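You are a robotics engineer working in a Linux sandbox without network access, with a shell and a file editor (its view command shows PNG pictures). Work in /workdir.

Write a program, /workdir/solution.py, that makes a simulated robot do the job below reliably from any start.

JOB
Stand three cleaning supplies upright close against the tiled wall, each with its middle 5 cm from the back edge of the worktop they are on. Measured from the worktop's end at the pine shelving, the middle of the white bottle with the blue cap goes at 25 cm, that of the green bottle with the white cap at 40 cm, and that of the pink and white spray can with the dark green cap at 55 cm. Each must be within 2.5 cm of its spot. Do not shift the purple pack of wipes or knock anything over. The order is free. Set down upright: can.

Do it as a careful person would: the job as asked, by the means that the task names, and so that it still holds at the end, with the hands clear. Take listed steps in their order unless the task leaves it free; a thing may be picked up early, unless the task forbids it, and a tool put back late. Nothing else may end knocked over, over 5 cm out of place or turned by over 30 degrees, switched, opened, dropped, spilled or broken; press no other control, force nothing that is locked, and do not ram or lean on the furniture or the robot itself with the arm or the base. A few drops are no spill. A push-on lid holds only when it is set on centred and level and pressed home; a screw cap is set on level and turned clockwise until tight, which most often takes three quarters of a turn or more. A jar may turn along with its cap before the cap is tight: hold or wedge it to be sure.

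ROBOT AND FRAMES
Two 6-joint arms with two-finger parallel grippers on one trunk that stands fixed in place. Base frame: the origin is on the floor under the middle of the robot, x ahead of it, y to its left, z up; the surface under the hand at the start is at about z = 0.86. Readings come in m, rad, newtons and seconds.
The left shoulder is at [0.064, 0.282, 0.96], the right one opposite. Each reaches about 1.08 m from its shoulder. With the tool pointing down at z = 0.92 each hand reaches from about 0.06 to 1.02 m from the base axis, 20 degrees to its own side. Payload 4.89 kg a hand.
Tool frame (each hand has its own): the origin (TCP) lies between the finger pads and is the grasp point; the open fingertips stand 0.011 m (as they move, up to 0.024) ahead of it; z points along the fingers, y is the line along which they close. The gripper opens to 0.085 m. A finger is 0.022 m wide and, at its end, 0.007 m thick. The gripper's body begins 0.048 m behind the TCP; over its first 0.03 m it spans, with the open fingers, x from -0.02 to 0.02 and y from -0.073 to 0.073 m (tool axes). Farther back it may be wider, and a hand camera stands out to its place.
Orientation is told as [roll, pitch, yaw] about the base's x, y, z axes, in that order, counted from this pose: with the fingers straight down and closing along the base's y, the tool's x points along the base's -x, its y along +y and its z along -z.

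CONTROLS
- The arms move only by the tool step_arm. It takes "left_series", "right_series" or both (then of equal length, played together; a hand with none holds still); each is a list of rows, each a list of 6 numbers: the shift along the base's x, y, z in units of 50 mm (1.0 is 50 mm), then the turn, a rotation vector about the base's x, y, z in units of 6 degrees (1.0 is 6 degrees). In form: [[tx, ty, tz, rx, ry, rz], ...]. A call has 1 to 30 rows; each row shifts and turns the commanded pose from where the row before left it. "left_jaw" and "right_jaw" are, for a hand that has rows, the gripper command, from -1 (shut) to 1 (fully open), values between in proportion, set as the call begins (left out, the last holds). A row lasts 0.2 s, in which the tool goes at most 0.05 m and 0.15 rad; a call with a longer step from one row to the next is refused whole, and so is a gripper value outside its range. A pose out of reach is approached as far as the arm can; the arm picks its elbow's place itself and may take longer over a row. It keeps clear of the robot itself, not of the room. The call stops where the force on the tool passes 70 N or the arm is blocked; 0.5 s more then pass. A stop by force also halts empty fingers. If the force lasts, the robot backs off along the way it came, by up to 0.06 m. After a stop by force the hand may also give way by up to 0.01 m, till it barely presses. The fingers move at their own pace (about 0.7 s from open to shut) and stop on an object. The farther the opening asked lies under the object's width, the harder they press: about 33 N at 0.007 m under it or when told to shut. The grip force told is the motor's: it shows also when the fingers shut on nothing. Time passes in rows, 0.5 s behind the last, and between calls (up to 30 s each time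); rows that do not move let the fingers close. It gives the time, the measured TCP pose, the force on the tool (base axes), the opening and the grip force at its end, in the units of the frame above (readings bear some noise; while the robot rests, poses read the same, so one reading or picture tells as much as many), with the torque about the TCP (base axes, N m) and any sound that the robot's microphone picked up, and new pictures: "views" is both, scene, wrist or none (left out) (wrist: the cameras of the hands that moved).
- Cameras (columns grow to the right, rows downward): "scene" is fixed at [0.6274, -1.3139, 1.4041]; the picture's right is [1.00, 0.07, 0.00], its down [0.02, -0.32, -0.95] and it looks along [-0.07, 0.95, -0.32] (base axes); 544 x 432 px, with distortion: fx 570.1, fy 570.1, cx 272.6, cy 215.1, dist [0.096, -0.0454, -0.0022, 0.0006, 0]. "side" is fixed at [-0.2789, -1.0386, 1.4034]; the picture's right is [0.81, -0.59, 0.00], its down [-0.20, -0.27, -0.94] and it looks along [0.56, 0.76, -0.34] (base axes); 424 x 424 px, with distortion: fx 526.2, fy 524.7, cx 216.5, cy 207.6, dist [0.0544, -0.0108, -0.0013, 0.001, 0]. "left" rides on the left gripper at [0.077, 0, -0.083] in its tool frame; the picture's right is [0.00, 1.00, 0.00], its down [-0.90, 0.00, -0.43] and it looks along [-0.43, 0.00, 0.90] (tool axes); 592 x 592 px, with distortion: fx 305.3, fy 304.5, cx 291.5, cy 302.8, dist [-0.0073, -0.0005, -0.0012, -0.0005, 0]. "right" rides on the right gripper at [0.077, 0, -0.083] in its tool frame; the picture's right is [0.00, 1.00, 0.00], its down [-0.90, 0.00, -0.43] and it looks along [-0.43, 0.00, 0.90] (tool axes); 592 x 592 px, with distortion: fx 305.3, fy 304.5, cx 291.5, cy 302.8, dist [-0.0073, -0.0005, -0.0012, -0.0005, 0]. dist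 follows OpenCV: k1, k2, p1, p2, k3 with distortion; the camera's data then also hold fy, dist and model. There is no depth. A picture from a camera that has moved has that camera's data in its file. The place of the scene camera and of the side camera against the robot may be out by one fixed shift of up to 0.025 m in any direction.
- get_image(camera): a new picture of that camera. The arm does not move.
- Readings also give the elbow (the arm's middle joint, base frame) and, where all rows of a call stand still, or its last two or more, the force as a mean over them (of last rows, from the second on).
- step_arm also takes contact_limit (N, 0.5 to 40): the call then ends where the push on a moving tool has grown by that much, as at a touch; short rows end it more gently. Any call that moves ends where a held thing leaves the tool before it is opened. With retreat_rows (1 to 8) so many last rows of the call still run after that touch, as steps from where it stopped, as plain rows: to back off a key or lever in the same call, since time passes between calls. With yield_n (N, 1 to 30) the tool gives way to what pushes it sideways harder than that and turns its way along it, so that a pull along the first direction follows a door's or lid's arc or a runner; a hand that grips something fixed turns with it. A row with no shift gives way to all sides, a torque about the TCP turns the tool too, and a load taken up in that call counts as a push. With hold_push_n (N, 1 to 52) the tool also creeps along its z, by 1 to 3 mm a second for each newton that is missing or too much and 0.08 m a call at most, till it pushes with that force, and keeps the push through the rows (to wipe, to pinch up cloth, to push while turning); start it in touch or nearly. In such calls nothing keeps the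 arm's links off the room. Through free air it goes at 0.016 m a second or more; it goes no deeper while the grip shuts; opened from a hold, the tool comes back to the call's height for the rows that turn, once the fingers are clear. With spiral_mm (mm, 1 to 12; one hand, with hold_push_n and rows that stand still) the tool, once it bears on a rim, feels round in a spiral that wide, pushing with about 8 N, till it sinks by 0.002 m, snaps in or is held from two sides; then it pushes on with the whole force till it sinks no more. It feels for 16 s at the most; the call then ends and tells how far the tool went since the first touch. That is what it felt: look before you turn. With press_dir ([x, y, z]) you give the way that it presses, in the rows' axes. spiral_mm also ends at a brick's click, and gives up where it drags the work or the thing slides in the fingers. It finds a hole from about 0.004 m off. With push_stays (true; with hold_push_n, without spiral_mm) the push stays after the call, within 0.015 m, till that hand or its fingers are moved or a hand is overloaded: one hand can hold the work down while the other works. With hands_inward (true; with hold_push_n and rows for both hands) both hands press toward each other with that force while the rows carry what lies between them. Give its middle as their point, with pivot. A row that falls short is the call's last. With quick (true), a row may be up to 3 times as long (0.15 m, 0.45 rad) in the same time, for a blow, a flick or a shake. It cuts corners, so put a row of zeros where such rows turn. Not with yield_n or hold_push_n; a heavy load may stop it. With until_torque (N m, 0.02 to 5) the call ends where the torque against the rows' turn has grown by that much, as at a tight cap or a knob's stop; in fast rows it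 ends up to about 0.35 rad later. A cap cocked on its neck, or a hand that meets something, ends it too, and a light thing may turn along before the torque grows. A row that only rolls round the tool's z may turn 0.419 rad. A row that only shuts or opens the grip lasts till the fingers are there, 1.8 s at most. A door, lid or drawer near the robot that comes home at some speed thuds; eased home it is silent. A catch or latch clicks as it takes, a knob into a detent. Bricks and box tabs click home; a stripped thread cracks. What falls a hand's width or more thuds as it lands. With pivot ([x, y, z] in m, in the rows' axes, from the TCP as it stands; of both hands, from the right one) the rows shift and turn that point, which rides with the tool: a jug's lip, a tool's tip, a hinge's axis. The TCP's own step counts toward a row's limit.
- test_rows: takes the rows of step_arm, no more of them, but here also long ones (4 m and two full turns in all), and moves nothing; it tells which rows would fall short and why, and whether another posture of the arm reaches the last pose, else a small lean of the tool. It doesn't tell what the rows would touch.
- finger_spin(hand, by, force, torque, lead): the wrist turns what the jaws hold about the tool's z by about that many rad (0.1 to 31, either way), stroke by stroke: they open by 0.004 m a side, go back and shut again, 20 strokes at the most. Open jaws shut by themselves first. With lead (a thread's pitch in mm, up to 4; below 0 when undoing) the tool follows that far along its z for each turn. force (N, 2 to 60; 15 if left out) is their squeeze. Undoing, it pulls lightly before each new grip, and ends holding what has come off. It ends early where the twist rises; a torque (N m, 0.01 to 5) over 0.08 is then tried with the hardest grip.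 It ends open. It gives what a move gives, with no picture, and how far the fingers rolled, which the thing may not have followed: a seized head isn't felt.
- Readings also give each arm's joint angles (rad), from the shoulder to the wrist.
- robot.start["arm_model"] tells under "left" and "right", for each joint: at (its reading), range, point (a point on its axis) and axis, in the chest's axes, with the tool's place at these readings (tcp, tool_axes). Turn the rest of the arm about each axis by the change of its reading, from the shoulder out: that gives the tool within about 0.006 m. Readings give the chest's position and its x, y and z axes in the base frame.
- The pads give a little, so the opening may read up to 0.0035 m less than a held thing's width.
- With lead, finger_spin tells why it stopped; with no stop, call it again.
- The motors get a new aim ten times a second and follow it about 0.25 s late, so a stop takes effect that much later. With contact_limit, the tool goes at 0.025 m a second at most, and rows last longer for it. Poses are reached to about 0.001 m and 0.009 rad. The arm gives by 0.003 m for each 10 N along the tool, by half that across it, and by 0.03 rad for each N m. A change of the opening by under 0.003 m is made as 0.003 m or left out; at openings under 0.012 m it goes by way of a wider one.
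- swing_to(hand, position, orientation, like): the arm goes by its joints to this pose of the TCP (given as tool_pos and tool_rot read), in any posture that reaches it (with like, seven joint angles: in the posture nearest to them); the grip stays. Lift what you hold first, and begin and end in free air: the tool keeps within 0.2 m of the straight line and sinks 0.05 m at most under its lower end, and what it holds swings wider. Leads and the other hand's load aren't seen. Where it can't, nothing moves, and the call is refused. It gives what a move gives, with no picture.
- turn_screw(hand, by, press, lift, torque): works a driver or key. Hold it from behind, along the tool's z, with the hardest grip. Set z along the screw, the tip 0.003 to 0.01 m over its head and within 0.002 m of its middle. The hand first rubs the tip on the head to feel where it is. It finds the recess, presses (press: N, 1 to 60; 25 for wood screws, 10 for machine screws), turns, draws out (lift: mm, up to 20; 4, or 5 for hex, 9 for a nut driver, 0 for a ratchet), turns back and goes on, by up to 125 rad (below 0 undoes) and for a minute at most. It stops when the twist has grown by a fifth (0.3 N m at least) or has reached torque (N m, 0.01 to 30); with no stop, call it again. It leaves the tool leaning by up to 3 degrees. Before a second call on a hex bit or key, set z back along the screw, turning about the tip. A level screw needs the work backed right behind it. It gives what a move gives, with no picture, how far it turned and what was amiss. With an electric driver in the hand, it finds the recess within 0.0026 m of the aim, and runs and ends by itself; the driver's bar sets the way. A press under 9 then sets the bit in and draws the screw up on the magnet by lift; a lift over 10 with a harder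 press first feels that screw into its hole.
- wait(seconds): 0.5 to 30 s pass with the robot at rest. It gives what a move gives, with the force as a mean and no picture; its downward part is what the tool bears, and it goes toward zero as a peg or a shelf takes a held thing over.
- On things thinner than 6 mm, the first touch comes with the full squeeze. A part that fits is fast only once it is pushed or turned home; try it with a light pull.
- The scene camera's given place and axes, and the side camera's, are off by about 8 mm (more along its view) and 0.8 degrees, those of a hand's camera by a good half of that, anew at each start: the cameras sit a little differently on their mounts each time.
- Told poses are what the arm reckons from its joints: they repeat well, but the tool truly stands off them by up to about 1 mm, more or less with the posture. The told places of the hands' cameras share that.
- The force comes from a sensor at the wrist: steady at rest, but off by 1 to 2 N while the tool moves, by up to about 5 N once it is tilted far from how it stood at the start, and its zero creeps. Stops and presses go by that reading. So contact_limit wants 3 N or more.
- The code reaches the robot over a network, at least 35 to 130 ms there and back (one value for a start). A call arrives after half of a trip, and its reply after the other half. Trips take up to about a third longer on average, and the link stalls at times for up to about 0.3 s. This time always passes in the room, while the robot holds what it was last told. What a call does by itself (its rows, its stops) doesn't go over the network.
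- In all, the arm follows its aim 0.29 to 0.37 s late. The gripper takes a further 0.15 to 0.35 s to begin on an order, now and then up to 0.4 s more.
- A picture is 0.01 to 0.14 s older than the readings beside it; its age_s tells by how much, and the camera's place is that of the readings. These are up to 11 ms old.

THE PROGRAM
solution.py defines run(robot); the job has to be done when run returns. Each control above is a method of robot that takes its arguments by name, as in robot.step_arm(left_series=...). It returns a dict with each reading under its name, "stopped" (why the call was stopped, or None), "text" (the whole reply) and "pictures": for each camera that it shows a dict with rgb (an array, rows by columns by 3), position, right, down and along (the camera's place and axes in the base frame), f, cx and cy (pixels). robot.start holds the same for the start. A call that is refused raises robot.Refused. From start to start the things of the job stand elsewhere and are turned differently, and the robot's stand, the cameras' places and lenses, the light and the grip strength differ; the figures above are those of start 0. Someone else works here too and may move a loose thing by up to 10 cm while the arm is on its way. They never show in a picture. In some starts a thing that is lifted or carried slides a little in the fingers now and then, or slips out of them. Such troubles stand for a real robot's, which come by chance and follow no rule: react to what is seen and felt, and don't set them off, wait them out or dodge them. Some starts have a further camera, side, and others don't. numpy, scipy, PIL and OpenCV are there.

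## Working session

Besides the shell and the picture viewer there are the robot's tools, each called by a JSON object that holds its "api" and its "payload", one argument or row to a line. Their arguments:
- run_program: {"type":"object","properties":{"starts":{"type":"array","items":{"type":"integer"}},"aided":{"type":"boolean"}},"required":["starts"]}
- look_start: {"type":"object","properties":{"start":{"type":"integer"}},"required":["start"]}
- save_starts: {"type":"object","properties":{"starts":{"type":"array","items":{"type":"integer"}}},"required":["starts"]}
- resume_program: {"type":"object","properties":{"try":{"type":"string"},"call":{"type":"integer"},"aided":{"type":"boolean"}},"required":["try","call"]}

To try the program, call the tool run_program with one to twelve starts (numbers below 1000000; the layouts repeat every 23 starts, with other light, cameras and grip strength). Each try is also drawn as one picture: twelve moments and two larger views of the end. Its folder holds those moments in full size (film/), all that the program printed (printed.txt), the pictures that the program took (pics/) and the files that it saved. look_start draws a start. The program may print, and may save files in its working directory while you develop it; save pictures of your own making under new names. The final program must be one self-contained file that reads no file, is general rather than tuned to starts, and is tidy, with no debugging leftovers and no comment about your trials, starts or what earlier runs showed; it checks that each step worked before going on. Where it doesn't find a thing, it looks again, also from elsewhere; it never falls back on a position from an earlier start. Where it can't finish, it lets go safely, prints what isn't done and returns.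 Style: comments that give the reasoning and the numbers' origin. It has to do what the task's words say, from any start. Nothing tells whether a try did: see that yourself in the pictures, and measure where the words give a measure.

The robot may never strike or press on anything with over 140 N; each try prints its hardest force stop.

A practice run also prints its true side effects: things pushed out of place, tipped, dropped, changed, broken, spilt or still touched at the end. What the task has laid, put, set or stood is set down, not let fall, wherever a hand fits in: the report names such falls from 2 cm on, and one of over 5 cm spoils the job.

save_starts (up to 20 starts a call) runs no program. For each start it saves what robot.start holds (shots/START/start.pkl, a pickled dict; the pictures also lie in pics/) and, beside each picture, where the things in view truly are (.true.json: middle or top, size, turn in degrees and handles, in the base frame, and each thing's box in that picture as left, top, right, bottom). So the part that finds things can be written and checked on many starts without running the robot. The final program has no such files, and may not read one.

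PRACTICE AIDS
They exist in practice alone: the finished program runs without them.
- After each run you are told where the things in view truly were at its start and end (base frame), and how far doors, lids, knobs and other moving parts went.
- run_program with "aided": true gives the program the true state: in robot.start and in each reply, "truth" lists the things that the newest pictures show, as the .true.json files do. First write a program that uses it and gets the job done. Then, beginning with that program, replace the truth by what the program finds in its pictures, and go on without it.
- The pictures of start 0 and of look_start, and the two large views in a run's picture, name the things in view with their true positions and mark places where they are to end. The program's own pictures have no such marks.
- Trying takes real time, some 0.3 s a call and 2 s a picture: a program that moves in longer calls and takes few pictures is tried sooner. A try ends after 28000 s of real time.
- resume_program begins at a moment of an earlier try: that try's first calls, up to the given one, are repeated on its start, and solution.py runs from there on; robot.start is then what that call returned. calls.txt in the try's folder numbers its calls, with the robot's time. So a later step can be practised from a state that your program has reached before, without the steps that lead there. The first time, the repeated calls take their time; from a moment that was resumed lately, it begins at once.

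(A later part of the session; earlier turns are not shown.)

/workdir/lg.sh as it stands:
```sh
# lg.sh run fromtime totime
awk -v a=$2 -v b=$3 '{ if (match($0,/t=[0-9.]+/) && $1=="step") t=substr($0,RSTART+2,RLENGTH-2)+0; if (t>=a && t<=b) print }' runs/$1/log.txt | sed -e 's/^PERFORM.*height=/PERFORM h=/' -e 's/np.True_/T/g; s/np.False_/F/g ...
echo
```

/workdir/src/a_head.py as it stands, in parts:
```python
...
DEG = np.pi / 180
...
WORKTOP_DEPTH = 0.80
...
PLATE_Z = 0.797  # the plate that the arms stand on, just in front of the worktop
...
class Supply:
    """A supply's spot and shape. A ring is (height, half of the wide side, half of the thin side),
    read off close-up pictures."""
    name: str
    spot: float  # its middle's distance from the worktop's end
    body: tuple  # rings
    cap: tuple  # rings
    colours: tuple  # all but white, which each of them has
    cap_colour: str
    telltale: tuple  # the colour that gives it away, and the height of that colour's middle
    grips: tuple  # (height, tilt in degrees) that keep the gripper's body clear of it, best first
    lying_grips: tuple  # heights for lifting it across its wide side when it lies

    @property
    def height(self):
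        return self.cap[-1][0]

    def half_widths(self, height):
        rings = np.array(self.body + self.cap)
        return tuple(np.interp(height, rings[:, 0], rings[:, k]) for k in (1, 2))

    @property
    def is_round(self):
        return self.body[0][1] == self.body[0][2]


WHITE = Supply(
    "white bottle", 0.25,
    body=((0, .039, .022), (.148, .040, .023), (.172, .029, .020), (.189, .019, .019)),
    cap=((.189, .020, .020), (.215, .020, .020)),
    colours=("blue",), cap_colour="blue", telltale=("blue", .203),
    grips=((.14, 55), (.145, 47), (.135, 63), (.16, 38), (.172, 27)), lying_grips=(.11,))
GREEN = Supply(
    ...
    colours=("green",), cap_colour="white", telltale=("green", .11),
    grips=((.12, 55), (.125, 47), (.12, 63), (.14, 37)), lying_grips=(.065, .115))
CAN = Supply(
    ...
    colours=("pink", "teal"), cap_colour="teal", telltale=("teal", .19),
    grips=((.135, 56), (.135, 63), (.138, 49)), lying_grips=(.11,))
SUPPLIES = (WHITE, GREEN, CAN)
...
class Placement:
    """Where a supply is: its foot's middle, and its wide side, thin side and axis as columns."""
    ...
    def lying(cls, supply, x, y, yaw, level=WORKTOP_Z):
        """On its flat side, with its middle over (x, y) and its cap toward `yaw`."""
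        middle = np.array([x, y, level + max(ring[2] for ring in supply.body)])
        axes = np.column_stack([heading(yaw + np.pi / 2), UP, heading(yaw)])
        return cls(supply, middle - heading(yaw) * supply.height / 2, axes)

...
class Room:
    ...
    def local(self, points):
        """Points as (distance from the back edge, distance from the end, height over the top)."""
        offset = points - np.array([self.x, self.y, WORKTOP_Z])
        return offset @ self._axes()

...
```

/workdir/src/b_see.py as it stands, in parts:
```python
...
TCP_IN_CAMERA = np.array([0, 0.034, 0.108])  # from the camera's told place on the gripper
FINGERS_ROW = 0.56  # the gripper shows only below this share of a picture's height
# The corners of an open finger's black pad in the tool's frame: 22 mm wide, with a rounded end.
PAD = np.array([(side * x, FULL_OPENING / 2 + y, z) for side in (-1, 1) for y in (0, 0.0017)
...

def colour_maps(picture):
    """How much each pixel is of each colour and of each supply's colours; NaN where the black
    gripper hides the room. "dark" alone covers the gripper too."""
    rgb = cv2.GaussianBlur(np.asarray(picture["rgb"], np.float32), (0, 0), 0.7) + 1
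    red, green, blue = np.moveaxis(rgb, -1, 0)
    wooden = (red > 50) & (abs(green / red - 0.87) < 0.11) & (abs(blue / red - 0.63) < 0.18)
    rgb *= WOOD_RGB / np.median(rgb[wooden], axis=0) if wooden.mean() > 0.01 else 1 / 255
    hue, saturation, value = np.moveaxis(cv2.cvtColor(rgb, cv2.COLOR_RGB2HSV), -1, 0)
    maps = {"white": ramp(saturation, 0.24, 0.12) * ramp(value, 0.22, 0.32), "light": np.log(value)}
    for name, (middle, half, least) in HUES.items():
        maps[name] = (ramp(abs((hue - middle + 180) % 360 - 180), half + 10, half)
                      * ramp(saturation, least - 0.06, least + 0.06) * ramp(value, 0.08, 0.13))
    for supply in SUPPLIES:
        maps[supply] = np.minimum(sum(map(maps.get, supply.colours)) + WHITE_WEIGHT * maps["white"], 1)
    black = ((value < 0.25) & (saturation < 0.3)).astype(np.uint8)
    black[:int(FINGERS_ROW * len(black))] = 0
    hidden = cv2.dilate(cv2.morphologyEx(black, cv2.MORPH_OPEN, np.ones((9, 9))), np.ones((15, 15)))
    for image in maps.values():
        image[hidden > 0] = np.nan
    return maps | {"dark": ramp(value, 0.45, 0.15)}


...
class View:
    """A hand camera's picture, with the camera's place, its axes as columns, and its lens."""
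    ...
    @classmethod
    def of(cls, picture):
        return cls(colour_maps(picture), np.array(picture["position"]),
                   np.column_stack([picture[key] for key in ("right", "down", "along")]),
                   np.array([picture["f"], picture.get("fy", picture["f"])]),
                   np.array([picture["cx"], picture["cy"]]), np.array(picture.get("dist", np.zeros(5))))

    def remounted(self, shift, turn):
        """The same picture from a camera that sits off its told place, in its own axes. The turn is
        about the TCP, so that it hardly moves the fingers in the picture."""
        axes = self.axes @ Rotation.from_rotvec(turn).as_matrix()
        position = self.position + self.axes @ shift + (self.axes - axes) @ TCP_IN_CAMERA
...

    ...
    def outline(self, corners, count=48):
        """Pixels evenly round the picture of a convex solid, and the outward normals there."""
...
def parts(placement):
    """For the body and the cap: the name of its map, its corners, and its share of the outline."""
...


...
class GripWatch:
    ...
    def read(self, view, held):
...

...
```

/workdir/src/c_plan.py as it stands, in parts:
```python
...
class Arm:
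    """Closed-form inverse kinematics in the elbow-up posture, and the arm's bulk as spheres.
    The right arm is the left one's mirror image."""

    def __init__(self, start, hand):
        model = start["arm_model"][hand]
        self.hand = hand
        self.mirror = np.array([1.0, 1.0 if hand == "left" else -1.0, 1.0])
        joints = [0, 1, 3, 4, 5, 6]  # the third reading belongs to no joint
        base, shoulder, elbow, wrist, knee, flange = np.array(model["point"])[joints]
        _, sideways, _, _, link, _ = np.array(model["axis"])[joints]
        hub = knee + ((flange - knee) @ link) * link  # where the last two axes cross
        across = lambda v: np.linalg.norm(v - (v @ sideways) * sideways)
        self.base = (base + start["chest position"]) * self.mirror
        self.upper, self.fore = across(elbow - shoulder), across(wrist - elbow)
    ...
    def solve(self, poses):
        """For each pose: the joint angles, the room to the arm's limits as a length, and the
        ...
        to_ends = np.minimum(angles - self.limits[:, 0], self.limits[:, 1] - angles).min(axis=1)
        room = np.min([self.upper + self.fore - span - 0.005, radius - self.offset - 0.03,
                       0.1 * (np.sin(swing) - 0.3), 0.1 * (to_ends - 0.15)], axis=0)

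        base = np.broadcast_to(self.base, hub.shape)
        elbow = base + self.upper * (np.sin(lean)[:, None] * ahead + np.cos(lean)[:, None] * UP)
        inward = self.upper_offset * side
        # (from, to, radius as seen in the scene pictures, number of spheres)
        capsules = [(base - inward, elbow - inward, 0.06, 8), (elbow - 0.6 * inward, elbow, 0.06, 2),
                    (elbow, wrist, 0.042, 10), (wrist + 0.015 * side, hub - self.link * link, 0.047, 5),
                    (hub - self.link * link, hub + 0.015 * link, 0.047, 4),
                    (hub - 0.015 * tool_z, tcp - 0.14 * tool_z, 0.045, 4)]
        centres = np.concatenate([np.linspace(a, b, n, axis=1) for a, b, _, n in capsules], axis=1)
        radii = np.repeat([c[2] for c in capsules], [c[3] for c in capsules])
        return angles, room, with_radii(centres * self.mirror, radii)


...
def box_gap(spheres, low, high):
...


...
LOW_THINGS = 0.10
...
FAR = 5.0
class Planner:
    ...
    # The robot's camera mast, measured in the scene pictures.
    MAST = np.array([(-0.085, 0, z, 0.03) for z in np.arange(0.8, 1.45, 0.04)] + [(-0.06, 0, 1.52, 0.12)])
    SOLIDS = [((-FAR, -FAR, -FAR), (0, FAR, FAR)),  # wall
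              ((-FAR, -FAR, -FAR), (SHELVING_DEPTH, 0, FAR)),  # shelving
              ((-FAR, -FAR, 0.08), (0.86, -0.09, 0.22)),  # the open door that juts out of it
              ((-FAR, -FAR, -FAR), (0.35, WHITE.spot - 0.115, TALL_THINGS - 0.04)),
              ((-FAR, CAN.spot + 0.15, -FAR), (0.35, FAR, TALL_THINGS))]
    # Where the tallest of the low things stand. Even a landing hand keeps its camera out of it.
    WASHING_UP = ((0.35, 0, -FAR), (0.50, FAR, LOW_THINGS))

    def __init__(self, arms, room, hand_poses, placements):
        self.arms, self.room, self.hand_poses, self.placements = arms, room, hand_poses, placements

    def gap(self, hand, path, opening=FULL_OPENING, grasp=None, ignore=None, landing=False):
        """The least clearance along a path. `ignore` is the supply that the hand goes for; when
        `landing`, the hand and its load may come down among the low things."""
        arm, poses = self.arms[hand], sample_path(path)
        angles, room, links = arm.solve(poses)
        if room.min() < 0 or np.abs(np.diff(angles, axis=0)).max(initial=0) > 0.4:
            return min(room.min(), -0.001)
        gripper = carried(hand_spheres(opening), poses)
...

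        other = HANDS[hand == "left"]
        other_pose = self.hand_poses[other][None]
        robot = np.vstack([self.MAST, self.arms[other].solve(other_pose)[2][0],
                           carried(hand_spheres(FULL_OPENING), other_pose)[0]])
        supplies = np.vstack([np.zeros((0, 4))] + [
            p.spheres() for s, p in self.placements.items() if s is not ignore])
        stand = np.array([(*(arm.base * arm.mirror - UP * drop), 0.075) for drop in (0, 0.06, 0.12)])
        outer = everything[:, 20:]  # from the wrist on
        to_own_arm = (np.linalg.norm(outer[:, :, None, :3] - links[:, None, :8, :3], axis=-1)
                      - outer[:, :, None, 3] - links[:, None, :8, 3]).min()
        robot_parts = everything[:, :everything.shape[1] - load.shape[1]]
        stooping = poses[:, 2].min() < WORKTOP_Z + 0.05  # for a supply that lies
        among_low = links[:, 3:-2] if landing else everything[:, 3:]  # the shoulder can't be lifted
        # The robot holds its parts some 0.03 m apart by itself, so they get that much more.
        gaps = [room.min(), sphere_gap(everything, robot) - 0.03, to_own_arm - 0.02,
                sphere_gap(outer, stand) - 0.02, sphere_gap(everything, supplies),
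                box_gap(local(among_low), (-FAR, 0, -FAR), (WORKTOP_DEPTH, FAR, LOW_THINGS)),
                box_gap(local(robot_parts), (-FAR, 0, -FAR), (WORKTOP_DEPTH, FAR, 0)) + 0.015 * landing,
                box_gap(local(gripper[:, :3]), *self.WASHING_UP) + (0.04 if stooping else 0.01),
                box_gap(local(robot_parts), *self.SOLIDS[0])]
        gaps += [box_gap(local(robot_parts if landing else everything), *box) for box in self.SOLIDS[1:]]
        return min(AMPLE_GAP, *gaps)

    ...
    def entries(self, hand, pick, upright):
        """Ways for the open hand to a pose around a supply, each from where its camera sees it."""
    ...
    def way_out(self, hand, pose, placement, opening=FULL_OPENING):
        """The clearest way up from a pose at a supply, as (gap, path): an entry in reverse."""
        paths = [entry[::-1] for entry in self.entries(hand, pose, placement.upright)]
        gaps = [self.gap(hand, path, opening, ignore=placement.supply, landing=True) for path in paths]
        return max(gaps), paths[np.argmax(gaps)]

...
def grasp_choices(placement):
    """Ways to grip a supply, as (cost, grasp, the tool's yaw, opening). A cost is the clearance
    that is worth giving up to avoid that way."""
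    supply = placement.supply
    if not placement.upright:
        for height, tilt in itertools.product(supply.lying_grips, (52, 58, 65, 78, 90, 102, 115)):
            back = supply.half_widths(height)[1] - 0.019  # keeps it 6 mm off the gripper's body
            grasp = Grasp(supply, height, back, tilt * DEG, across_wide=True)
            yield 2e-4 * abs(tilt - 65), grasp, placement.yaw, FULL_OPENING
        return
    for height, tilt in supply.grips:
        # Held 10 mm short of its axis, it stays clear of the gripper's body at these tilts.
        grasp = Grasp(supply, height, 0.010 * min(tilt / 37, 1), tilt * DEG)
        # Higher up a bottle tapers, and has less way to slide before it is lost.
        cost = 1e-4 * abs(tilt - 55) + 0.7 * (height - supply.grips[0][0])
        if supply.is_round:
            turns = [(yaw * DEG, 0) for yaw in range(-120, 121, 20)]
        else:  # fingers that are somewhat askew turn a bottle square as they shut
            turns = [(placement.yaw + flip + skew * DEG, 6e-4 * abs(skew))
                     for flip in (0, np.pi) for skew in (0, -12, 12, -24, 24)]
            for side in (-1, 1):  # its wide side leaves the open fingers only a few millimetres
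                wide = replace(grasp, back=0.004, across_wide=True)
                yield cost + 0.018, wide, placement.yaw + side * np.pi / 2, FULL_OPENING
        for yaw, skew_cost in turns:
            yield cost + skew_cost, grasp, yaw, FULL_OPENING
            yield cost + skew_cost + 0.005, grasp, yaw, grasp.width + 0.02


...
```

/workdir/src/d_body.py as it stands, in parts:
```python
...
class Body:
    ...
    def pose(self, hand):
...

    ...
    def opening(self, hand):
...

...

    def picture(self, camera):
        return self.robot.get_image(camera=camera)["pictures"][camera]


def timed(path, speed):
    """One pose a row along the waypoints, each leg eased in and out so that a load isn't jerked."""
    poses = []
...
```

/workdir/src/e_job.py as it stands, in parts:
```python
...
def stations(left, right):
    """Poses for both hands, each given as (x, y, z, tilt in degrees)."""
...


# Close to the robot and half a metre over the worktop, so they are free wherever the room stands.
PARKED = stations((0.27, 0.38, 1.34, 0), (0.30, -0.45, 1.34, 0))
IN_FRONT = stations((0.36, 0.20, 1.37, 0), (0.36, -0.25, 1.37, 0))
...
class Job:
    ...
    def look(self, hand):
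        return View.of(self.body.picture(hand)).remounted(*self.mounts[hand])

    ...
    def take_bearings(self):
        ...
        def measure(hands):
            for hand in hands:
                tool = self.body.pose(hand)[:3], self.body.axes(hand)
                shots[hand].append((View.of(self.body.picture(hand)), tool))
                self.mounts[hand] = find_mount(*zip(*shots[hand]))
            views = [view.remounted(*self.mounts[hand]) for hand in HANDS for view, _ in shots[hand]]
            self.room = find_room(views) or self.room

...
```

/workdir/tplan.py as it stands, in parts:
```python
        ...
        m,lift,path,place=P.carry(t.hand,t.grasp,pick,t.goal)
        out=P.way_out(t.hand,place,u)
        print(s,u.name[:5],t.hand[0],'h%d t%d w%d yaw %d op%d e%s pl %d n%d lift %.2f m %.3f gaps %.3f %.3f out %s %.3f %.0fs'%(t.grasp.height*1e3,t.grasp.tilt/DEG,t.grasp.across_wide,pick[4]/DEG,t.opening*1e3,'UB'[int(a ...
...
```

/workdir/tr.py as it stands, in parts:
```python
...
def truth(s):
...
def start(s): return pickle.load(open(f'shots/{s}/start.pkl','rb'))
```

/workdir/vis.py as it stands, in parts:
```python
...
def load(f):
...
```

```bash
cd /workdir && cat tr.py && python3 - <<'E'
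from tr import *
for s in list(range(0,40)):
    T=truth(s); w=T['kitchen unit worktop']['top']; p=T['pack of floor wipes']; st=start(s)
    c=np.array(p['centre']); y=np.radians(p['yaw']); a=np.array([np.cos(y),np.sin(y)]); b=np.array([-a[1],a[0]])
    pts=np.array([c[:2]+a*i*p['size'][0]/2+b*j*p['size'][1]/2 for i in np.linspace(-1,1,21) for j in np.linspace(-1,1,11)])
    d=np.linalg.norm(pts-[.064,-.282],axis=1); k=d.argmin()
    print(s,'front %.3f'%(w[0]-.4),'wipes',c[:2],p['yaw'],'nearest %.3f at %.0f deg'%(d.min(),np.degrees(np.arctan2(*(pts[k]-[.064,-.282])[::-1]))), 'R0',st['right_tool_pos'],st['right_joint angles'][0],'L0',st['left_tool_pos'],st['left_joint angles'][0])
E
python3 - <<'E'
import pickle,numpy as np
st=pickle.load(open('/workdir/shots/11/start.pkl','rb'))
np.set_printoptions(precision=4,suppress=True)
for k,v in st['arm_model']['right'].items(): print(k,np.array(v))
print(st.keys())
E
```

```text
import json,glob,pickle,numpy as np
def truth(s):
    T={}
    for f in glob.glob(f'shots/{s}/pics/*.true.json'):
        for t in json.load(open(f))['things']:
            T.setdefault(t['name'],t)
    return T
def start(s): return pickle.load(open(f'shots/{s}/start.pkl','rb'))
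0 front 0.191 wipes [ 0.311 -0.351] 109.0 nearest 0.160 at 5 deg R0 [0.5948, -0.2939, 1.1153] -0.014 L0 [0.5264, 0.2995, 1.1443] -0.03
1 front 0.191 wipes [ 0.246 -0.441] 92.0 nearest 0.133 at -24 deg R0 [0.4508, -0.1457, 1.1675] 0.328 L0 [0.5036, 0.2456, 1.1468] 0.089
2 front 0.191 wipes [ 0.279 -0.126] -98.0 nearest 0.156 at 22 deg R0 [0.529, -0.1856, 1.138] 0.204 L0 [0.4936, 0.2658, 1.2038] 0.045
3 front 0.191 wipes [ 0.338 -0.381] 48.0 nearest 0.214 at -41 deg R0 [0.5279, -0.1891, 1.1948] 0.199 L0 [0.4894, 0.2726, 1.1736] 0.03
4 front 0.241 wipes [ 0.326 -0.735] 163.0 nearest 0.408 at -64 deg R0 [0.6116, -0.4936, 1.1199] -0.375 L0 [0.5482, 0.1193, 1.146] 0.316
5 front 0.191 wipes [ 0.337 -0.414] -171.0 nearest 0.184 at -31 deg R0 [0.4584, -0.1217, 1.2026] 0.37 L0 [0.5122, 0.2272, 1.2083] 0.127
6 front 0.191 wipes [ 0.332 -0.516] -168.0 nearest 0.252 at -53 deg R0 [0.537, -0.1609, 1.115] 0.248 L0 [0.3661, 0.1297, 1.1584] 0.436
7 front 0.191 wipes [ 0.299 -0.434] 20.0 nearest 0.178 at -50 deg R0 [0.5431, -0.3009, 1.1858] -0.031 L0 [0.5065, 0.2403, 1.1719] 0.099
8 front 0.241 wipes [ 0.34  -0.675] -10.0 nearest 0.366 at -61 deg R0 [0.4902, -0.2718, 1.2074] 0.033 L0 [0.54, 0.1476, 1.1554] 0.271
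9 front 0.241 wipes [ 0.354 -0.67 ] 89.0 nearest 0.366 at -50 deg R0 [0.6235, -0.4118, 1.1389] -0.225 L0 [0.4643, 0.0935, 1.2069] 0.419
10 front 0.191 wipes [ 0.335 -0.535] -151.0 nearest 0.297 at -60 deg R0 [0.5594, -0.2098, 1.1492] 0.148 L0 [0.4508, 0.1473, 1.2076] 0.325
11 front 0.191 wipes [ 0.286 -0.304] 7.0 nearest 0.110 at 5 deg R0 [0.5495, -0.1081, 1.1171] 0.335 L0 [0.4934, 0.266, 1.1319] 0.045
12 front 0.241 wipes [ 0.334 -0.153] -42.0 nearest 0.221 at 46 deg R0 [0.4669, -0.0808, 1.199] 0.44 L0 [0.5365, 0.345, 1.159] -0.126
13 front 0.191 wipes [ 0.321 -0.152] 141.0 nearest 0.207 at 48 deg R0 [0.4742, -0.0126, 1.1718] 0.545 L0 [0.3622, 0.4272, 1.1205] -0.487
14 front 0.191 wipes [ 0.273 -0.44 ] 78.0 nearest 0.181 at -13 deg R0 [0.5285, -0.1869, 1.1211] 0.202 L0 [0.4763, 0.2955, 1.1612] -0.023
15 front 0.191 wipes [ 0.332 -0.801] -100.0 nearest 0.465 at -60 deg R0 [0.5038, -0.2462, 1.208] 0.087 L0 [0.4515, 0.1445, 1.2121] 0.33
16 front 0.241 wipes [ 0.303 -0.534] 91.0 nearest 0.232 at -39 deg R0 [0.5328, -0.1752, 1.1655] 0.223 L0 [0.5107, 0.2292, 1.1668] 0.122
17 front 0.191 wipes [ 0.355 -0.418] -104.0 nearest 0.259 at -13 deg R0 [0.5365, -0.1618, 1.1707] 0.246 L0 [0.5019, 0.2496, 1.166] 0.08
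18 front 0.241 wipes [ 0.351 -0.359] 101.0 nearest 0.212 at 5 deg R0 [0.5354, -0.1639, 1.1085] 0.243 L0 [0.5008, 0.2515, 1.1884] 0.077
19 front 0.191 wipes [ 0.379 -0.138] -83.0 nearest 0.274 at 6 deg R0 [0.5129, -0.2819, 1.1416] 0.009 L0 [0.4849, 0.2817, 1.1409] 0.01
20 front 0.191 wipes [ 0.308 -0.429] 176.0 nearest 0.164 at -31 deg R0 [0.5304, -0.1806, 1.1208] 0.213 L0 [0.5015, 0.2505, 1.1379] 0.079
21 front 0.191 wipes [ 0.296 -0.562] 173.0 nearest 0.249 at -58 deg R0 [0.6136, -0.3693, 1.1126] -0.15 L0 [0.5467, 0.1239, 1.1238] 0.309
22 front 0.191 wipes [ 0.356 -0.375] 70.0 nearest 0.250 at -20 deg R0 [0.5421, -0.1412, 1.1129] 0.281 L0 [0.4849, 0.2821, 1.1338] 0.009
23 front 0.191 wipes [ 0.311 -0.351] 109.0 nearest 0.160 at 5 deg R0 [0.5355, -0.1664, 1.1586] 0.239 L0 [0.4885, 0.274, 1.177] 0.028
24 front 0.191 wipes [ 0.246 -0.441] 92.0 nearest 0.133 at -24 deg R0 [0.5251, -0.1951, 1.1437] 0.188 L0 [0.4961, 0.2615, 1.1504] 0.054
25 front 0.191 wipes [ 0.279 -0.126] -98.0 nearest 0.156 at 22 deg R0 [0.5457, -0.1281, 1.1241] 0.302 L0 [0.4936, 0.2661, 1.1249] 0.044
26 front 0.191 wipes [ 0.338 -0.381] 48.0 nearest 0.214 at -41 deg R0 [0.5286, -0.1868, 1.1062] 0.202 L0 [0.473, 0.3013, 1.2031] -0.037
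27 front 0.241 wipes [ 0.326 -0.735] 163.0 nearest 0.408 at -64 deg R0 [0.5986, -0.4458, 1.1375] -0.3 L0 [0.4696, 0.0658, 1.1307] 0.463
28 front 0.191 wipes [ 0.337 -0.414] -171.0 nearest 0.184 at -31 deg R0 [0.5482, -0.1162, 1.1307] 0.321 L0 [0.4742, 0.2983, 1.165] -0.03
29 front 0.191 wipes [ 0.332 -0.516] -168.0 nearest 0.252 at -53 deg R0 [0.5273, -0.1895, 1.1383] 0.197 L0 [0.4391, 0.1784, 1.1964] 0.265
30 front 0.191 wipes [ 0.299 -0.434] 20.0 nearest 0.178 at -50 deg R0 [0.5807, -0.3453, 1.1215] -0.115 L0 [0.5349, 0.1685, 1.107] 0.234
31 front 0.241 wipes [ 0.34  -0.675] -10.0 nearest 0.366 at -61 deg R0 [0.4927, -0.2679, 1.161] 0.042 L0 [0.4506, 0.1487, 1.1983] 0.321
32 front 0.241 wipes [ 0.354 -0.67 ] 89.0 nearest 0.366 at -50 deg R0 [0.5884, -0.3944, 1.1191] -0.208 L0 [0.5419, 0.1432, 1.1663] 0.278
33 front 0.191 wipes [ 0.335 -0.535] -151.0 nearest 0.297 at -60 deg R0 [0.5625, -0.3132, 1.1947] -0.054 L0 [0.4528, 0.1414, 1.198] 0.335
34 front 0.191 wipes [ 0.286 -0.304] 7.0 nearest 0.110 at 5 deg R0 [0.5518, -0.0992, 1.1192] 0.347 L0 [0.5079, 0.2374, 1.1641] 0.106
35 front 0.241 wipes [ 0.334 -0.153] -42.0 nearest 0.221 at 46 deg R0 [0.4685, -0.0756, 1.1321] 0.447 L0 [0.493, 0.2669, 1.2082] 0.044
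36 front 0.191 wipes [ 0.321 -0.152] 141.0 nearest 0.207 at 48 deg R0 [0.4744, -0.0013, 1.1296] 0.562 L0 [0.498, 0.4441, 1.2073] -0.365
37 front 0.191 wipes [ 0.273 -0.44 ] 78.0 nearest 0.181 at -13 deg R0 [0.5382, -0.1578, 1.1442] 0.253 L0 [0.5075, 0.2394, 1.1731] 0.103
38 front 0.191 wipes [ 0.332 -0.801] -100.0 nearest 0.465 at -60 deg R0 [0.4961, -0.2613, 1.1941] 0.056 L0 [0.4403, 0.1764, 1.123] 0.269
39 front 0.241 wipes [ 0.303 -0.534] 91.0 nearest 0.232 at -39 deg R0 [0.5967, -0.2042, 1.1037] 0.148 L0 [0.495, 0.2629, 1.1821] 0.052
at [0.3346 0.1728 0.     1.4478 1.6212 1.572  0.3349]
range [[-2.9671  2.9671]
 [-1.6581  1.9548]
 [ 0.      0.    ]
 [ 0.0349  2.8623]
 [-1.1519  4.7648]
 [-2.9671  2.9671]
 [-3.0543  3.0543]]
point [[ 0.06   -0.42    0.    ]
 [ 0.0147 -0.2896  0.    ]
 [ 0.0147 -0.2896  0.    ]
 [ 0.1267 -0.3894  0.4187]
 [ 0.4966 -0.2609  0.3992]
 [ 0.4549 -0.1409  0.3992]
 [ 0.5494 -0.1081  0.2992]]
axis [[ 0.      0.      1.    ]
 [-0.3283  0.9446  0.    ]
 [ 0.      0.      0.    ]
 [-0.3283  0.9446  0.    ]
 [ 0.3283 -0.9446  0.    ]
 [-0.9446 -0.3283 -0.0007]
 [ 0.0011 -0.0008 -1.    ]]
slides [False False False False False False False]
tcp [ 0.5496 -0.1083  0.1572]
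tool_axes [[-1.      0.0004 -0.0011]
 [ 0.0004  1.     -0.0008]
 [ 0.0011 -0.0008 -1.    ]]
dict_keys(['stopped', 'text', 'clock', 'left_tool_pos', 'left_tool_rot', 'left_ft_force', 'left_wrist_torque', 'left_gripper_width', 'left_gripper_force', 'left_joint angles', 'left_elbow', 'right_tool_pos', 'right_tool_rot', 'right_ft_force', 'right_wrist_torque', 'right_gripper_width', 'right_gripper_force', 'right_joint angles', 'right_elbow', 'chest position', 'chest axes', 'pictures', 'arm_model'])
```

```bash
cd /workdir && sh lg.sh 011_start49 0 140 | head -60
```

```text
l t=1.9 [0.509, 0.235, 1.285, -0.0, 0.0] w 0.0852 F [-0.2, 0.0, -0.3]
l t=4.5 [0.36, 0.2, 1.37, -0.0, 0.0] w 0.0852 F [0.5, 0.1, 0.1] pic0 pic1
l t=7.8 [0.571, 0.217, 1.26, 0.382, -0.001] w 0.0852 F [-0.3, -0.8, 1.2]
r t=10.4 [0.576, -0.173, 1.259, 0.386, -0.003] w 0.0852 F [0.1, 0.3, -0.7] pic2 pic3
ROOM Room(x=np.float64(0.9920449122831115), y=np.float64(0.44363028836934904), yaw=np.float64(0.0039134361988384945)) {'left': (array([ 0.00168313, -0.00298304, -0.00108097]), array([-0.00420377, -0.0081089 , -
l t=15.4 [0.573, 0.212, 1.26, 0.382, -0.001] w 0.0852 F [-0.4, -0.4, 1.2]
r t=16.8 [0.575, -0.178, 1.26, 0.386, 0.004] w 0.0852 F [0.8, 0.0, -1.3] pic4 pic5
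l t=19.7 [0.359, 0.2, 1.37, 0.002, -0.002] w 0.0852 F [0.0, 0.1, -0.1]
r t=22.4 [0.361, -0.249, 1.37, 0.002, 0.0] w 0.0852 F [0.7, 0.1, -0.4] pic6 pic7
l t=26.7 [0.27, 0.38, 1.341, 0.002, -0.002] w 0.0852 F [-0.3, -0.3, 0.2]
r t=29.1 [0.3, -0.45, 1.34, -0.004, -0.0] w 0.0852 F [0.5, 0.5, 0.5]
SURVEY 4 [('white', [0.118, 0.123, 0.82], -109, F, 0.37), ('green', [0.397, 0.0, 0.96], -13, T, 0.6), ('spray', [0.385, 0.151, 0.96], 0, T, 0.54)]
PERFORM h=0.11, back=np.float64(0.003743243243243242), tilt=1.0122909661567112, across_wide=True) left
l t=34.4 [0.113, 0.114, 1.029, -0.558, -1.905] w 0.0852 F [1.5, 0.8, 0.0] pic8 |  refit [0.1199, 0.124, 0.82] -108 0.12
l t=36.4 [0.113, 0.114, 1.029, -0.558, -1.905] w 0.0852 F [1.3, 0.7, -0.1] {'left_jaw': 1.0} 
l t=39.3 [0.113, 0.114, 1.03, -0.558, -1.905] w 0.0852 F [1.3, 0.1, 0.1]
l t=44.1 [0.27, 0.38, 1.34, 0.001, -0.005] w 0.0852 F [-0.2, -0.2, 0.1]
l t=47.2 [0.573, 0.212, 1.26, 0.381, 0.001] w 0.0852 F [0.0, -0.4, 1.2]
r t=50.5 [0.574, -0.178, 1.26, 0.381, -0.003] w 0.0852 F [0.3, 0.2, -0.6] pic9 pic10
l t=53.3 [0.359, 0.2, 1.37, 0.005, -0.0] w 0.0852 F [0.3, 0.5, 0.1]
r t=56.0 [0.361, -0.25, 1.371, 0.002, 0.002] w 0.0852 F [0.2, -0.3, -0.2] pic11 pic12
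l t=60.3 [0.27, 0.38, 1.34, -0.004, -0.0] w 0.0852 F [0.0, 0.0, 0.8]
r t=62.8 [0.3, -0.45, 1.34, 0.0, 0.002] w 0.0852 F [0.1, 0.4, -0.3]
SURVEY 4 [('white', [0.118, 0.123, 0.82], -109, F, 0.37), ('green', [0.396, -0.0, 0.96], 164, T, 0.61), ('spray', [0.385, 0.151, 0.96], 0, T, 0.52)]
PERFORM h=0.11, back=np.float64(0.003743243243243242), tilt=1.0122909661567112, across_wide=True) left
l t=68.2 [0.115, 0.114, 1.03, -0.558, -1.904] w 0.0852 F [1.6, 0.4, 0.0] pic13 |  refit [0.1216, 0.1242, 0.82] -106 0.11
l t=70.2 [0.115, 0.114, 1.03, -0.558, -1.904] w 0.0852 F [1.6, 0.4, 0.0] {'left_jaw': 1.0} 
l t=73.0 [0.115, 0.114, 1.03, -0.557, -1.912] w 0.0852 F [1.3, 0.2, 0.3]
l t=77.9 [0.27, 0.38, 1.34, 0.003, 0.005] w 0.0852 F [-0.2, 0.3, 0.1]
l t=81.0 [0.573, 0.211, 1.26, 0.382, 0.006] w 0.0852 F [-0.5, -0.5, 1.4]
r t=84.3 [0.574, -0.177, 1.26, 0.38, -0.004] w 0.0852 F [0.1, -0.1, -0.7] pic14 pic15
l t=86.9 [0.36, 0.199, 1.37, -0.002, 0.0] w 0.0852 F [-0.2, 0.1, -0.1]
r t=89.6 [0.36, -0.25, 1.37, 0.001, 0.002] w 0.0852 F [0.7, 0.4, -0.5] pic16 pic17
l t=93.8 [0.271, 0.38, 1.34, 0.002, -0.002] w 0.0852 F [0.1, 0.0, 0.4]
r t=96.3 [0.299, -0.449, 1.34, 0.007, -0.005] w 0.0852 F [0.2, 0.7, -0.1]
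SURVEY 4 [('white', [0.118, 0.123, 0.82], -109, F, 0.39), ('green', [0.397, -0.0, 0.96], 14, T, 0.6), ('spray', [0.385, 0.151, 0.96], 0, T, 0.53)]
PERFORM h=0.11, back=np.float64(0.003743243243243242), tilt=1.0122909661567112, across_wide=True) left
l t=101.6 [0.113, 0.114, 1.03, -0.558, -1.901] w 0.0852 F [1.4, 0.7, 0.2] pic18 |  refit [0.1199, 0.1245, 0.82] -108 0.12
l t=103.6 [0.113, 0.114, 1.03, -0.558, -1.901] w 0.0852 F [1.7, 0.5, 0.0] {'left_jaw': 1.0} 
l t=106.5 [0.114, 0.114, 1.03, -0.558, -1.901] w 0.0852 F [1.3, -0.1, 0.0]
l t=111.4 [0.269, 0.38, 1.339, 0.002, -0.005] w 0.0852 F [-0.4, -0.3, -0.1]
l t=114.5 [0.574, 0.212, 1.261, 0.379, 0.001] w 0.0852 F [-0.1, -0.9, 1.1]
r t=117.8 [0.575, -0.179, 1.26, 0.386, -0.003] w 0.0852 F [0.6, -0.7, -0.7] pic19 pic20
l t=120.6 [0.36, 0.2, 1.37, 0.005, -0.0] w 0.0852 F [-0.2, -0.2, 0.3]
r t=123.3 [0.36, -0.25, 1.369, -0.006, 0.001] w 0.0852 F [0.4, 0.3, -0.5] pic21 pic22
l t=127.6 [0.27, 0.379, 1.34, -0.002, -0.0] w 0.0852 F [0.0, 0.2, 0.2]
r t=130.1 [0.3, -0.45, 1.34, 0.003, 0.003] w 0.0852 F [0.3, 0.0, -0.4]
SURVEY 4 [('white', [0.118, 0.124, 0.82], -109, F, 0.36), ('green', [0.396, -0.001, 0.96], -16, T, 0.61), ('spray', [0.385, 0.151, 0.96], 0, T, 0.53)]
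PERFORM h=0.11, back=np.float64(0.003743243243243242), tilt=1.0122909661567112, across_wide=True) left
l t=135.4 [0.115, 0.116, 1.03, -0.555, -1.913] w 0.0852 F [1.5, 0.2, -0.4] pic23 |  refit [0.1195, 0.1248, 0.82] -108 0.11
l t=137.4 [0.115, 0.116, 1.03, -0.555, -1.913] w 0.0852 F [1.6, 0.3, -0.3] {'left_jaw': 1.0} 
```

```bash
cd /workdir && cat > t1.py <<'E'
import sys,pickle
exec(''.join(open('src/%s.py'%f).read() for f in 'a_head b_see c_plan d_body e_job'.split()))
d=pickle.load(open('runs/011_start49/pics.pkl','rb'))
ims=[]
for i in (8,6,7):
    l=d['pics'][i]; v=View.of(l['pic']).remounted(*d['mounts'][l['hand']])
    im=np.asarray(l['pic']['rgb'])[:,:,::-1].copy()
    im2=im.copy(); im2[np.isnan(v.maps['white'])]//=1; im2[np.isnan(v.maps['white']),2]=120
    p=Placement.lying(WHITE,.119,.124,-108*DEG,PLATE_Z)
    for n,c,_ in parts(p):
        pts,_=v.outline(c)
        for q in pts: cv2.circle(im2,tuple(int(x) for x in q),1,(0,255,0),-1)
    ims.append(im2)
cv2.imwrite('pics/a.png',np.hstack(ims))
E
python3 t1.py
```

```text
(no output)
```

View /workdir/pics/a.png

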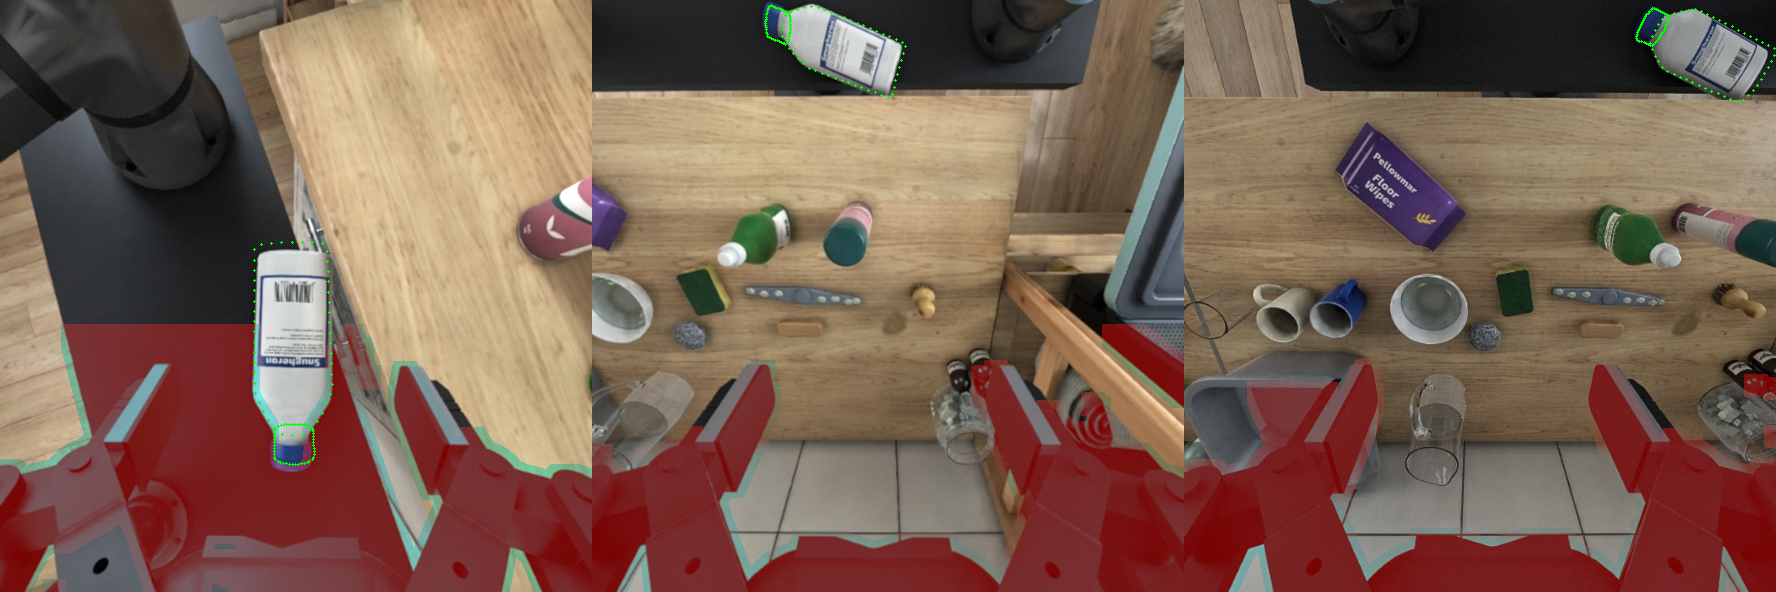

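```bash
cd /workdir && cp -r src src_v11 && python3 - <<'E'
import re
def sub(f,a,b):
    s=open(f).read(); assert s.count(a)==1,(f,a,s.count(a)); open(f,'w').write(s.replace(a,b))
A,B,C,D,J=['src/%s.py'%f for f in 'a_head b_see c_plan d_body e_job'.split()]
# lying grips at the centre of mass
sub(A,"    lying_grips: tuple  # heights for lifting it across its wide side when it lies\n","")
sub(A,"(.172, 27)), lying_grips=(.11,))","(.172, 27)))")
sub(A,"(.14, 37)), lying_grips=(.065, .115))","(.14, 37)))")
sub(A,"(.138, 49)), lying_grips=(.11,))","(.138, 49)))")
sub(C,"""        for height, tilt in itertools.product(supply.lying_grips, (52, 58, 65, 78, 90, 102, 115)):
""","""        # Their weight acts about 0.1 m from the foot. Held farther from there, they swing.
        for height, tilt in itertools.product((0.10, 0.112), (52, 58, 65, 78, 90, 102, 115)):
""")
sub(C,"yield 2e-4 * abs(tilt - 65), grasp,","yield 2e-4 * abs(tilt - 65) + 0.3 * (height - 0.10), grasp,")
# gripper mask
sub(B,"""FINGERS_ROW = 0.56  # the gripper shows only below this share of a picture's height
""","""FINGERS_ROW, PALM_ROW = 0.56, 0.86  # they show only below these shares of a picture's height
""")
sub(B,"def colour_maps(picture):","def colour_maps(picture, opening):")
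sub(B,"""    black[:int(FINGERS_ROW * len(black))] = 0
""","""    black[:int(FINGERS_ROW * len(black))] = 0
    # What is black between the fingers, which are up to 0.13 m away, belongs to the room.
    between = abs(np.arange(black.shape[1]) - picture["cx"]) < (opening / 2 - 0.005) / 0.13 * picture["f"]
    black[:int(PALM_ROW * len(black)), between] = 0
""")
sub(B,"""    def of(cls, picture):
        return cls(colour_maps(picture),""","""    def of(cls, picture, opening):
        return cls(colour_maps(picture, opening),""")
sub(D,"""    def picture(self, camera):
        return self.robot.get_image(camera=camera)["pictures"][camera]
""","""    def picture(self, camera):
        return self.robot.get_image(camera=camera)["pictures"][camera]

    def view(self, hand):
        return View.of(self.picture(hand), self.opening(hand))
""")
sub(J,"View.of(self.body.picture(hand)).remounted","self.body.view(hand).remounted")
sub(J,"(View.of(self.body.picture(hand)), tool)","(self.body.view(hand), tool)")
# shoulder housing
sub(C,"""        spheres of the links (the first 8 are the shoulder and the upper arm).\"\"\"""","""        spheres of the links from the shoulder out.\"\"\"""")
sub(C,"""    The right arm is the left one's mirror image.\"\"\"

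""","""    The right arm is the left one's mirror image.\"\"\"

    SHOULDER, UPPER_ARM, FOREARM = 5, 10, 22  # how many of the spheres reach to the end of each

""")
sub(C,"""        capsules = [(base - inward, elbow - inward, 0.06, 8), (elbow - 0.6 * inward, elbow, 0.06, 2),
                    (elbow, wrist, 0.042, 10), (wrist + 0.015 * side, hub - self.link * link, 0.047, 5),
""","""        capsules = [(base - 0.7 * inward, base - 1.16 * inward, 0.06, 2),
                    (base - inward, elbow - inward, 0.06, 8), (elbow - 0.6 * inward, elbow, 0.06, 2),
                    (elbow, wrist, 0.042, 10), (wrist + 0.015 * side, hub - self.link * link, 0.047, 5),
""")
sub(C,"""        outer = everything[:, 20:]  # from the wrist on
        to_own_arm = (np.linalg.norm(outer[:, :, None, :3] - links[:, None, :8, :3], axis=-1)
                      - outer[:, :, None, 3] - links[:, None, :8, 3]).min()
""","""        inner, outer = links[:, None, :Arm.UPPER_ARM], everything[:, Arm.FOREARM:, None]
        to_own_arm = (np.linalg.norm(outer[..., :3] - inner[..., :3], axis=-1) - outer[..., 3] - inner[..., 3]).min()
""")
sub(C,"""        among_low = links[:, 3:-2] if landing else everything[:, 3:]  # the shoulder can't be lifted
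""","""        among_low = (links[:, :-2] if landing else everything)[:, Arm.SHOULDER:]
""")
sub(C,"""                box_gap(local(robot_parts), *self.SOLIDS[0])]
""","""                box_gap(local(links[:, :Arm.SHOULDER]), *self.WIPES), box_gap(local(robot_parts), *self.SOLIDS[0])]
""")
sub(C,"""    WASHING_UP = ((0.35, 0, -FAR), (0.50, FAR, LOW_THINGS))
""","""    WASHING_UP = ((0.35, 0, -FAR), (0.50, FAR, LOW_THINGS))
    # The pack of wipes may lie anywhere along the front edge, and jut out over it. An arm that
    # turns outward swings its shoulder forward at that height.
    WIPES = ((0, 0, -FAR), (WORKTOP_DEPTH + 0.02, FAR, 0.055))
""")
# the way out never sinks
sub(C,"""        paths = [entry[::-1] for entry in self.entries(hand, pose, placement.upright)]
""","""        paths = [[np.r_[p[:2], max(p[2], pose[2] + 0.02 * count), p[3:]] for count, p in enumerate(entry[::-1])]
                 for entry in self.entries(hand, pose, placement.upright)]
""")
sub(C,"as (gap, path): an entry in reverse.","as (gap, path): an entry in reverse, always rising.")
sub(J,"PARKED = stations((0.27, 0.38, 1.34, 0), (0.30, -0.45, 1.34, 0))","PARKED = stations((0.27, 0.33, 1.42, 0), (0.27, -0.33, 1.42, 0))")
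E
sed -i 's/^PARK=.*/exec(open("src\/e_job.py").read().split("class Job")[0]); PARK=PARKED/; s/out=P.way_out(t.hand,place,u)/out=P.way_out(t.hand,place,t.goal)/' tplan.py
python3 - <<'E'
import sys
exec(''.join(open('/workdir/src/%s.py'%f).read() for f in 'a_head b_see c_plan d_body e_job'.split()))
import os; os.chdir('/workdir'); sys.path.insert(0,'.')
from tr import *
np.set_printoptions(precision=3,suppress=True,linewidth=200)
a=Arm(start(11),'right')
for p in [(0.30,-.45,1.34),(0.27,-.33,1.42),(0.24,-.31,1.42),(0.3,-.33,1.45),(0.3,-.36,1.45),(.36,-.25,1.37),(.2,-.29,1.45)]:
    ang,room,sp=a.solve(np.array([[*p,0,0]]))
    print(p,np.degrees(ang[0]),room, sp[0,[1,9,21],:3].ravel())
for s in range(23):
    T=truth(s); w=T['kitchen unit worktop']['top']
    print(s,'%.2f end %.2f'%(w[0]+.4,w[1]+.65),*[np.array(T[n]['centre'][:2]) for n in ('cream cleaner','washing-up liquid','air freshener can') if n in T])
E
```

```text
(0.3, -0.45, 1.34) [-40.788 -28.395  79.122  50.728  90.    -40.788] [0.07] [ 0.165 -0.299  0.96  -0.003 -0.183  1.334  0.137 -0.486  1.582]
(0.27, -0.33, 1.42) [-12.738 -21.841  60.172  38.33   90.    -12.738] [0.064] [ 0.095 -0.264  0.96  -0.064 -0.25   1.355  0.143 -0.439  1.662]
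(0.24, -0.31, 1.42) [ -8.039 -23.935  60.819  36.884  90.     -8.039] [0.047] [ 0.082 -0.261  0.96  -0.091 -0.259  1.348  0.122 -0.429  1.662]
(0.3, -0.33, 1.45) [-10.987 -14.581  49.689  35.109  90.    -10.987] [0.068] [ 0.091 -0.263  0.96  -0.019 -0.264  1.371  0.176 -0.442  1.692]
(0.3, -0.36, 1.45) [-18.785 -15.641  50.225  34.584  90.    -18.785] [0.069] [ 0.112 -0.268  0.96  -0.004 -0.252  1.369  0.162 -0.455  1.692]
(0.36, -0.25, 1.37) [  6.654 -12.801  65.497  52.696  90.      6.654] [0.07] [ 0.041 -0.261  0.96  -0.05  -0.294  1.374  0.276 -0.395  1.612]
(0.2, -0.29, 1.45) [ -1.698 -22.288  52.503  30.216  90.     -1.698] [0.027] [ 0.065 -0.26   0.96  -0.097 -0.277  1.353  0.096 -0.421  1.692]
0 0.99 end 0.40 [0.537 0.163] [0.321 0.037] [ 0.447 -0.073]
1 0.99 end 0.40 [0.572 0.302] [0.391 0.182] [ 0.42  -0.262]
2 0.99 end 0.40 [0.241 0.177] [0.459 0.005] [0.428 0.12 ]
3 0.99 end 0.45 [0.118 0.122] [0.397 0.   ] [0.383 0.151]
4 1.04 end 0.35 [ 0.475 -0.131] [ 0.366 -0.042] [ 0.373 -0.497]
5 0.99 end 0.45 [0.463 0.246] [0.293 0.178] [ 0.228 -0.119]
6 0.99 end 0.40 [0.277 0.185] [0.554 0.154] [ 0.424 -0.192]
7 0.99 end 0.40 [0.38  0.051] [ 0.281 -0.1  ] [ 0.418 -0.12 ]
8 1.04 end 0.35 [0.299 0.132] [ 0.275 -0.101] [ 0.456 -0.501]
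9 1.04 end 0.35 [0.318 0.048] [ 0.853 -0.149] [ 0.442 -0.351]
10 0.99 end 0.40 [0.24  0.183] [ 0.246 -0.12 ] [ 0.334 -0.086]
11 0.99 end 0.40 [0.441 0.379] [0.452 0.19 ] [ 0.325 -0.037]
12 1.04 end 0.45 [0.551 0.404] [0.376 0.124] [0.387 0.021]
13 0.99 end 0.60 [0.528 0.534] [0.272 0.446] [0.263 0.097]
14 0.99 end 0.35 [0.491 0.11 ] [0.257 0.195] [0.46  0.194]
15 0.99 end 0.35 [0.409 0.117] [ 0.269 -0.114] [ 0.457 -0.173]
16 1.04 end 0.45 [0.504 0.146] [ 0.286 -0.027] [0.379 0.028]
17 0.99 end 0.35 [0.232 0.177] [0.41  0.193] [ 0.391 -0.158]
18 1.04 end 0.35 [0.555 0.276] [0.291 0.008] [0.338 0.087]
19 0.99 end 0.40 [0.459 0.358] [0.4   0.296] [0.252 0.131]
20 0.99 end 0.45 [0.442 0.168] [0.275 0.011] [ 0.233 -0.198]
21 0.99 end 0.35 [0.425 0.03 ] [ 0.274 -0.331] [ 0.406 -0.175]
22 0.99 end 0.45 [0.432 0.264] [0.343 0.149] [ 0.443 -0.015]
```

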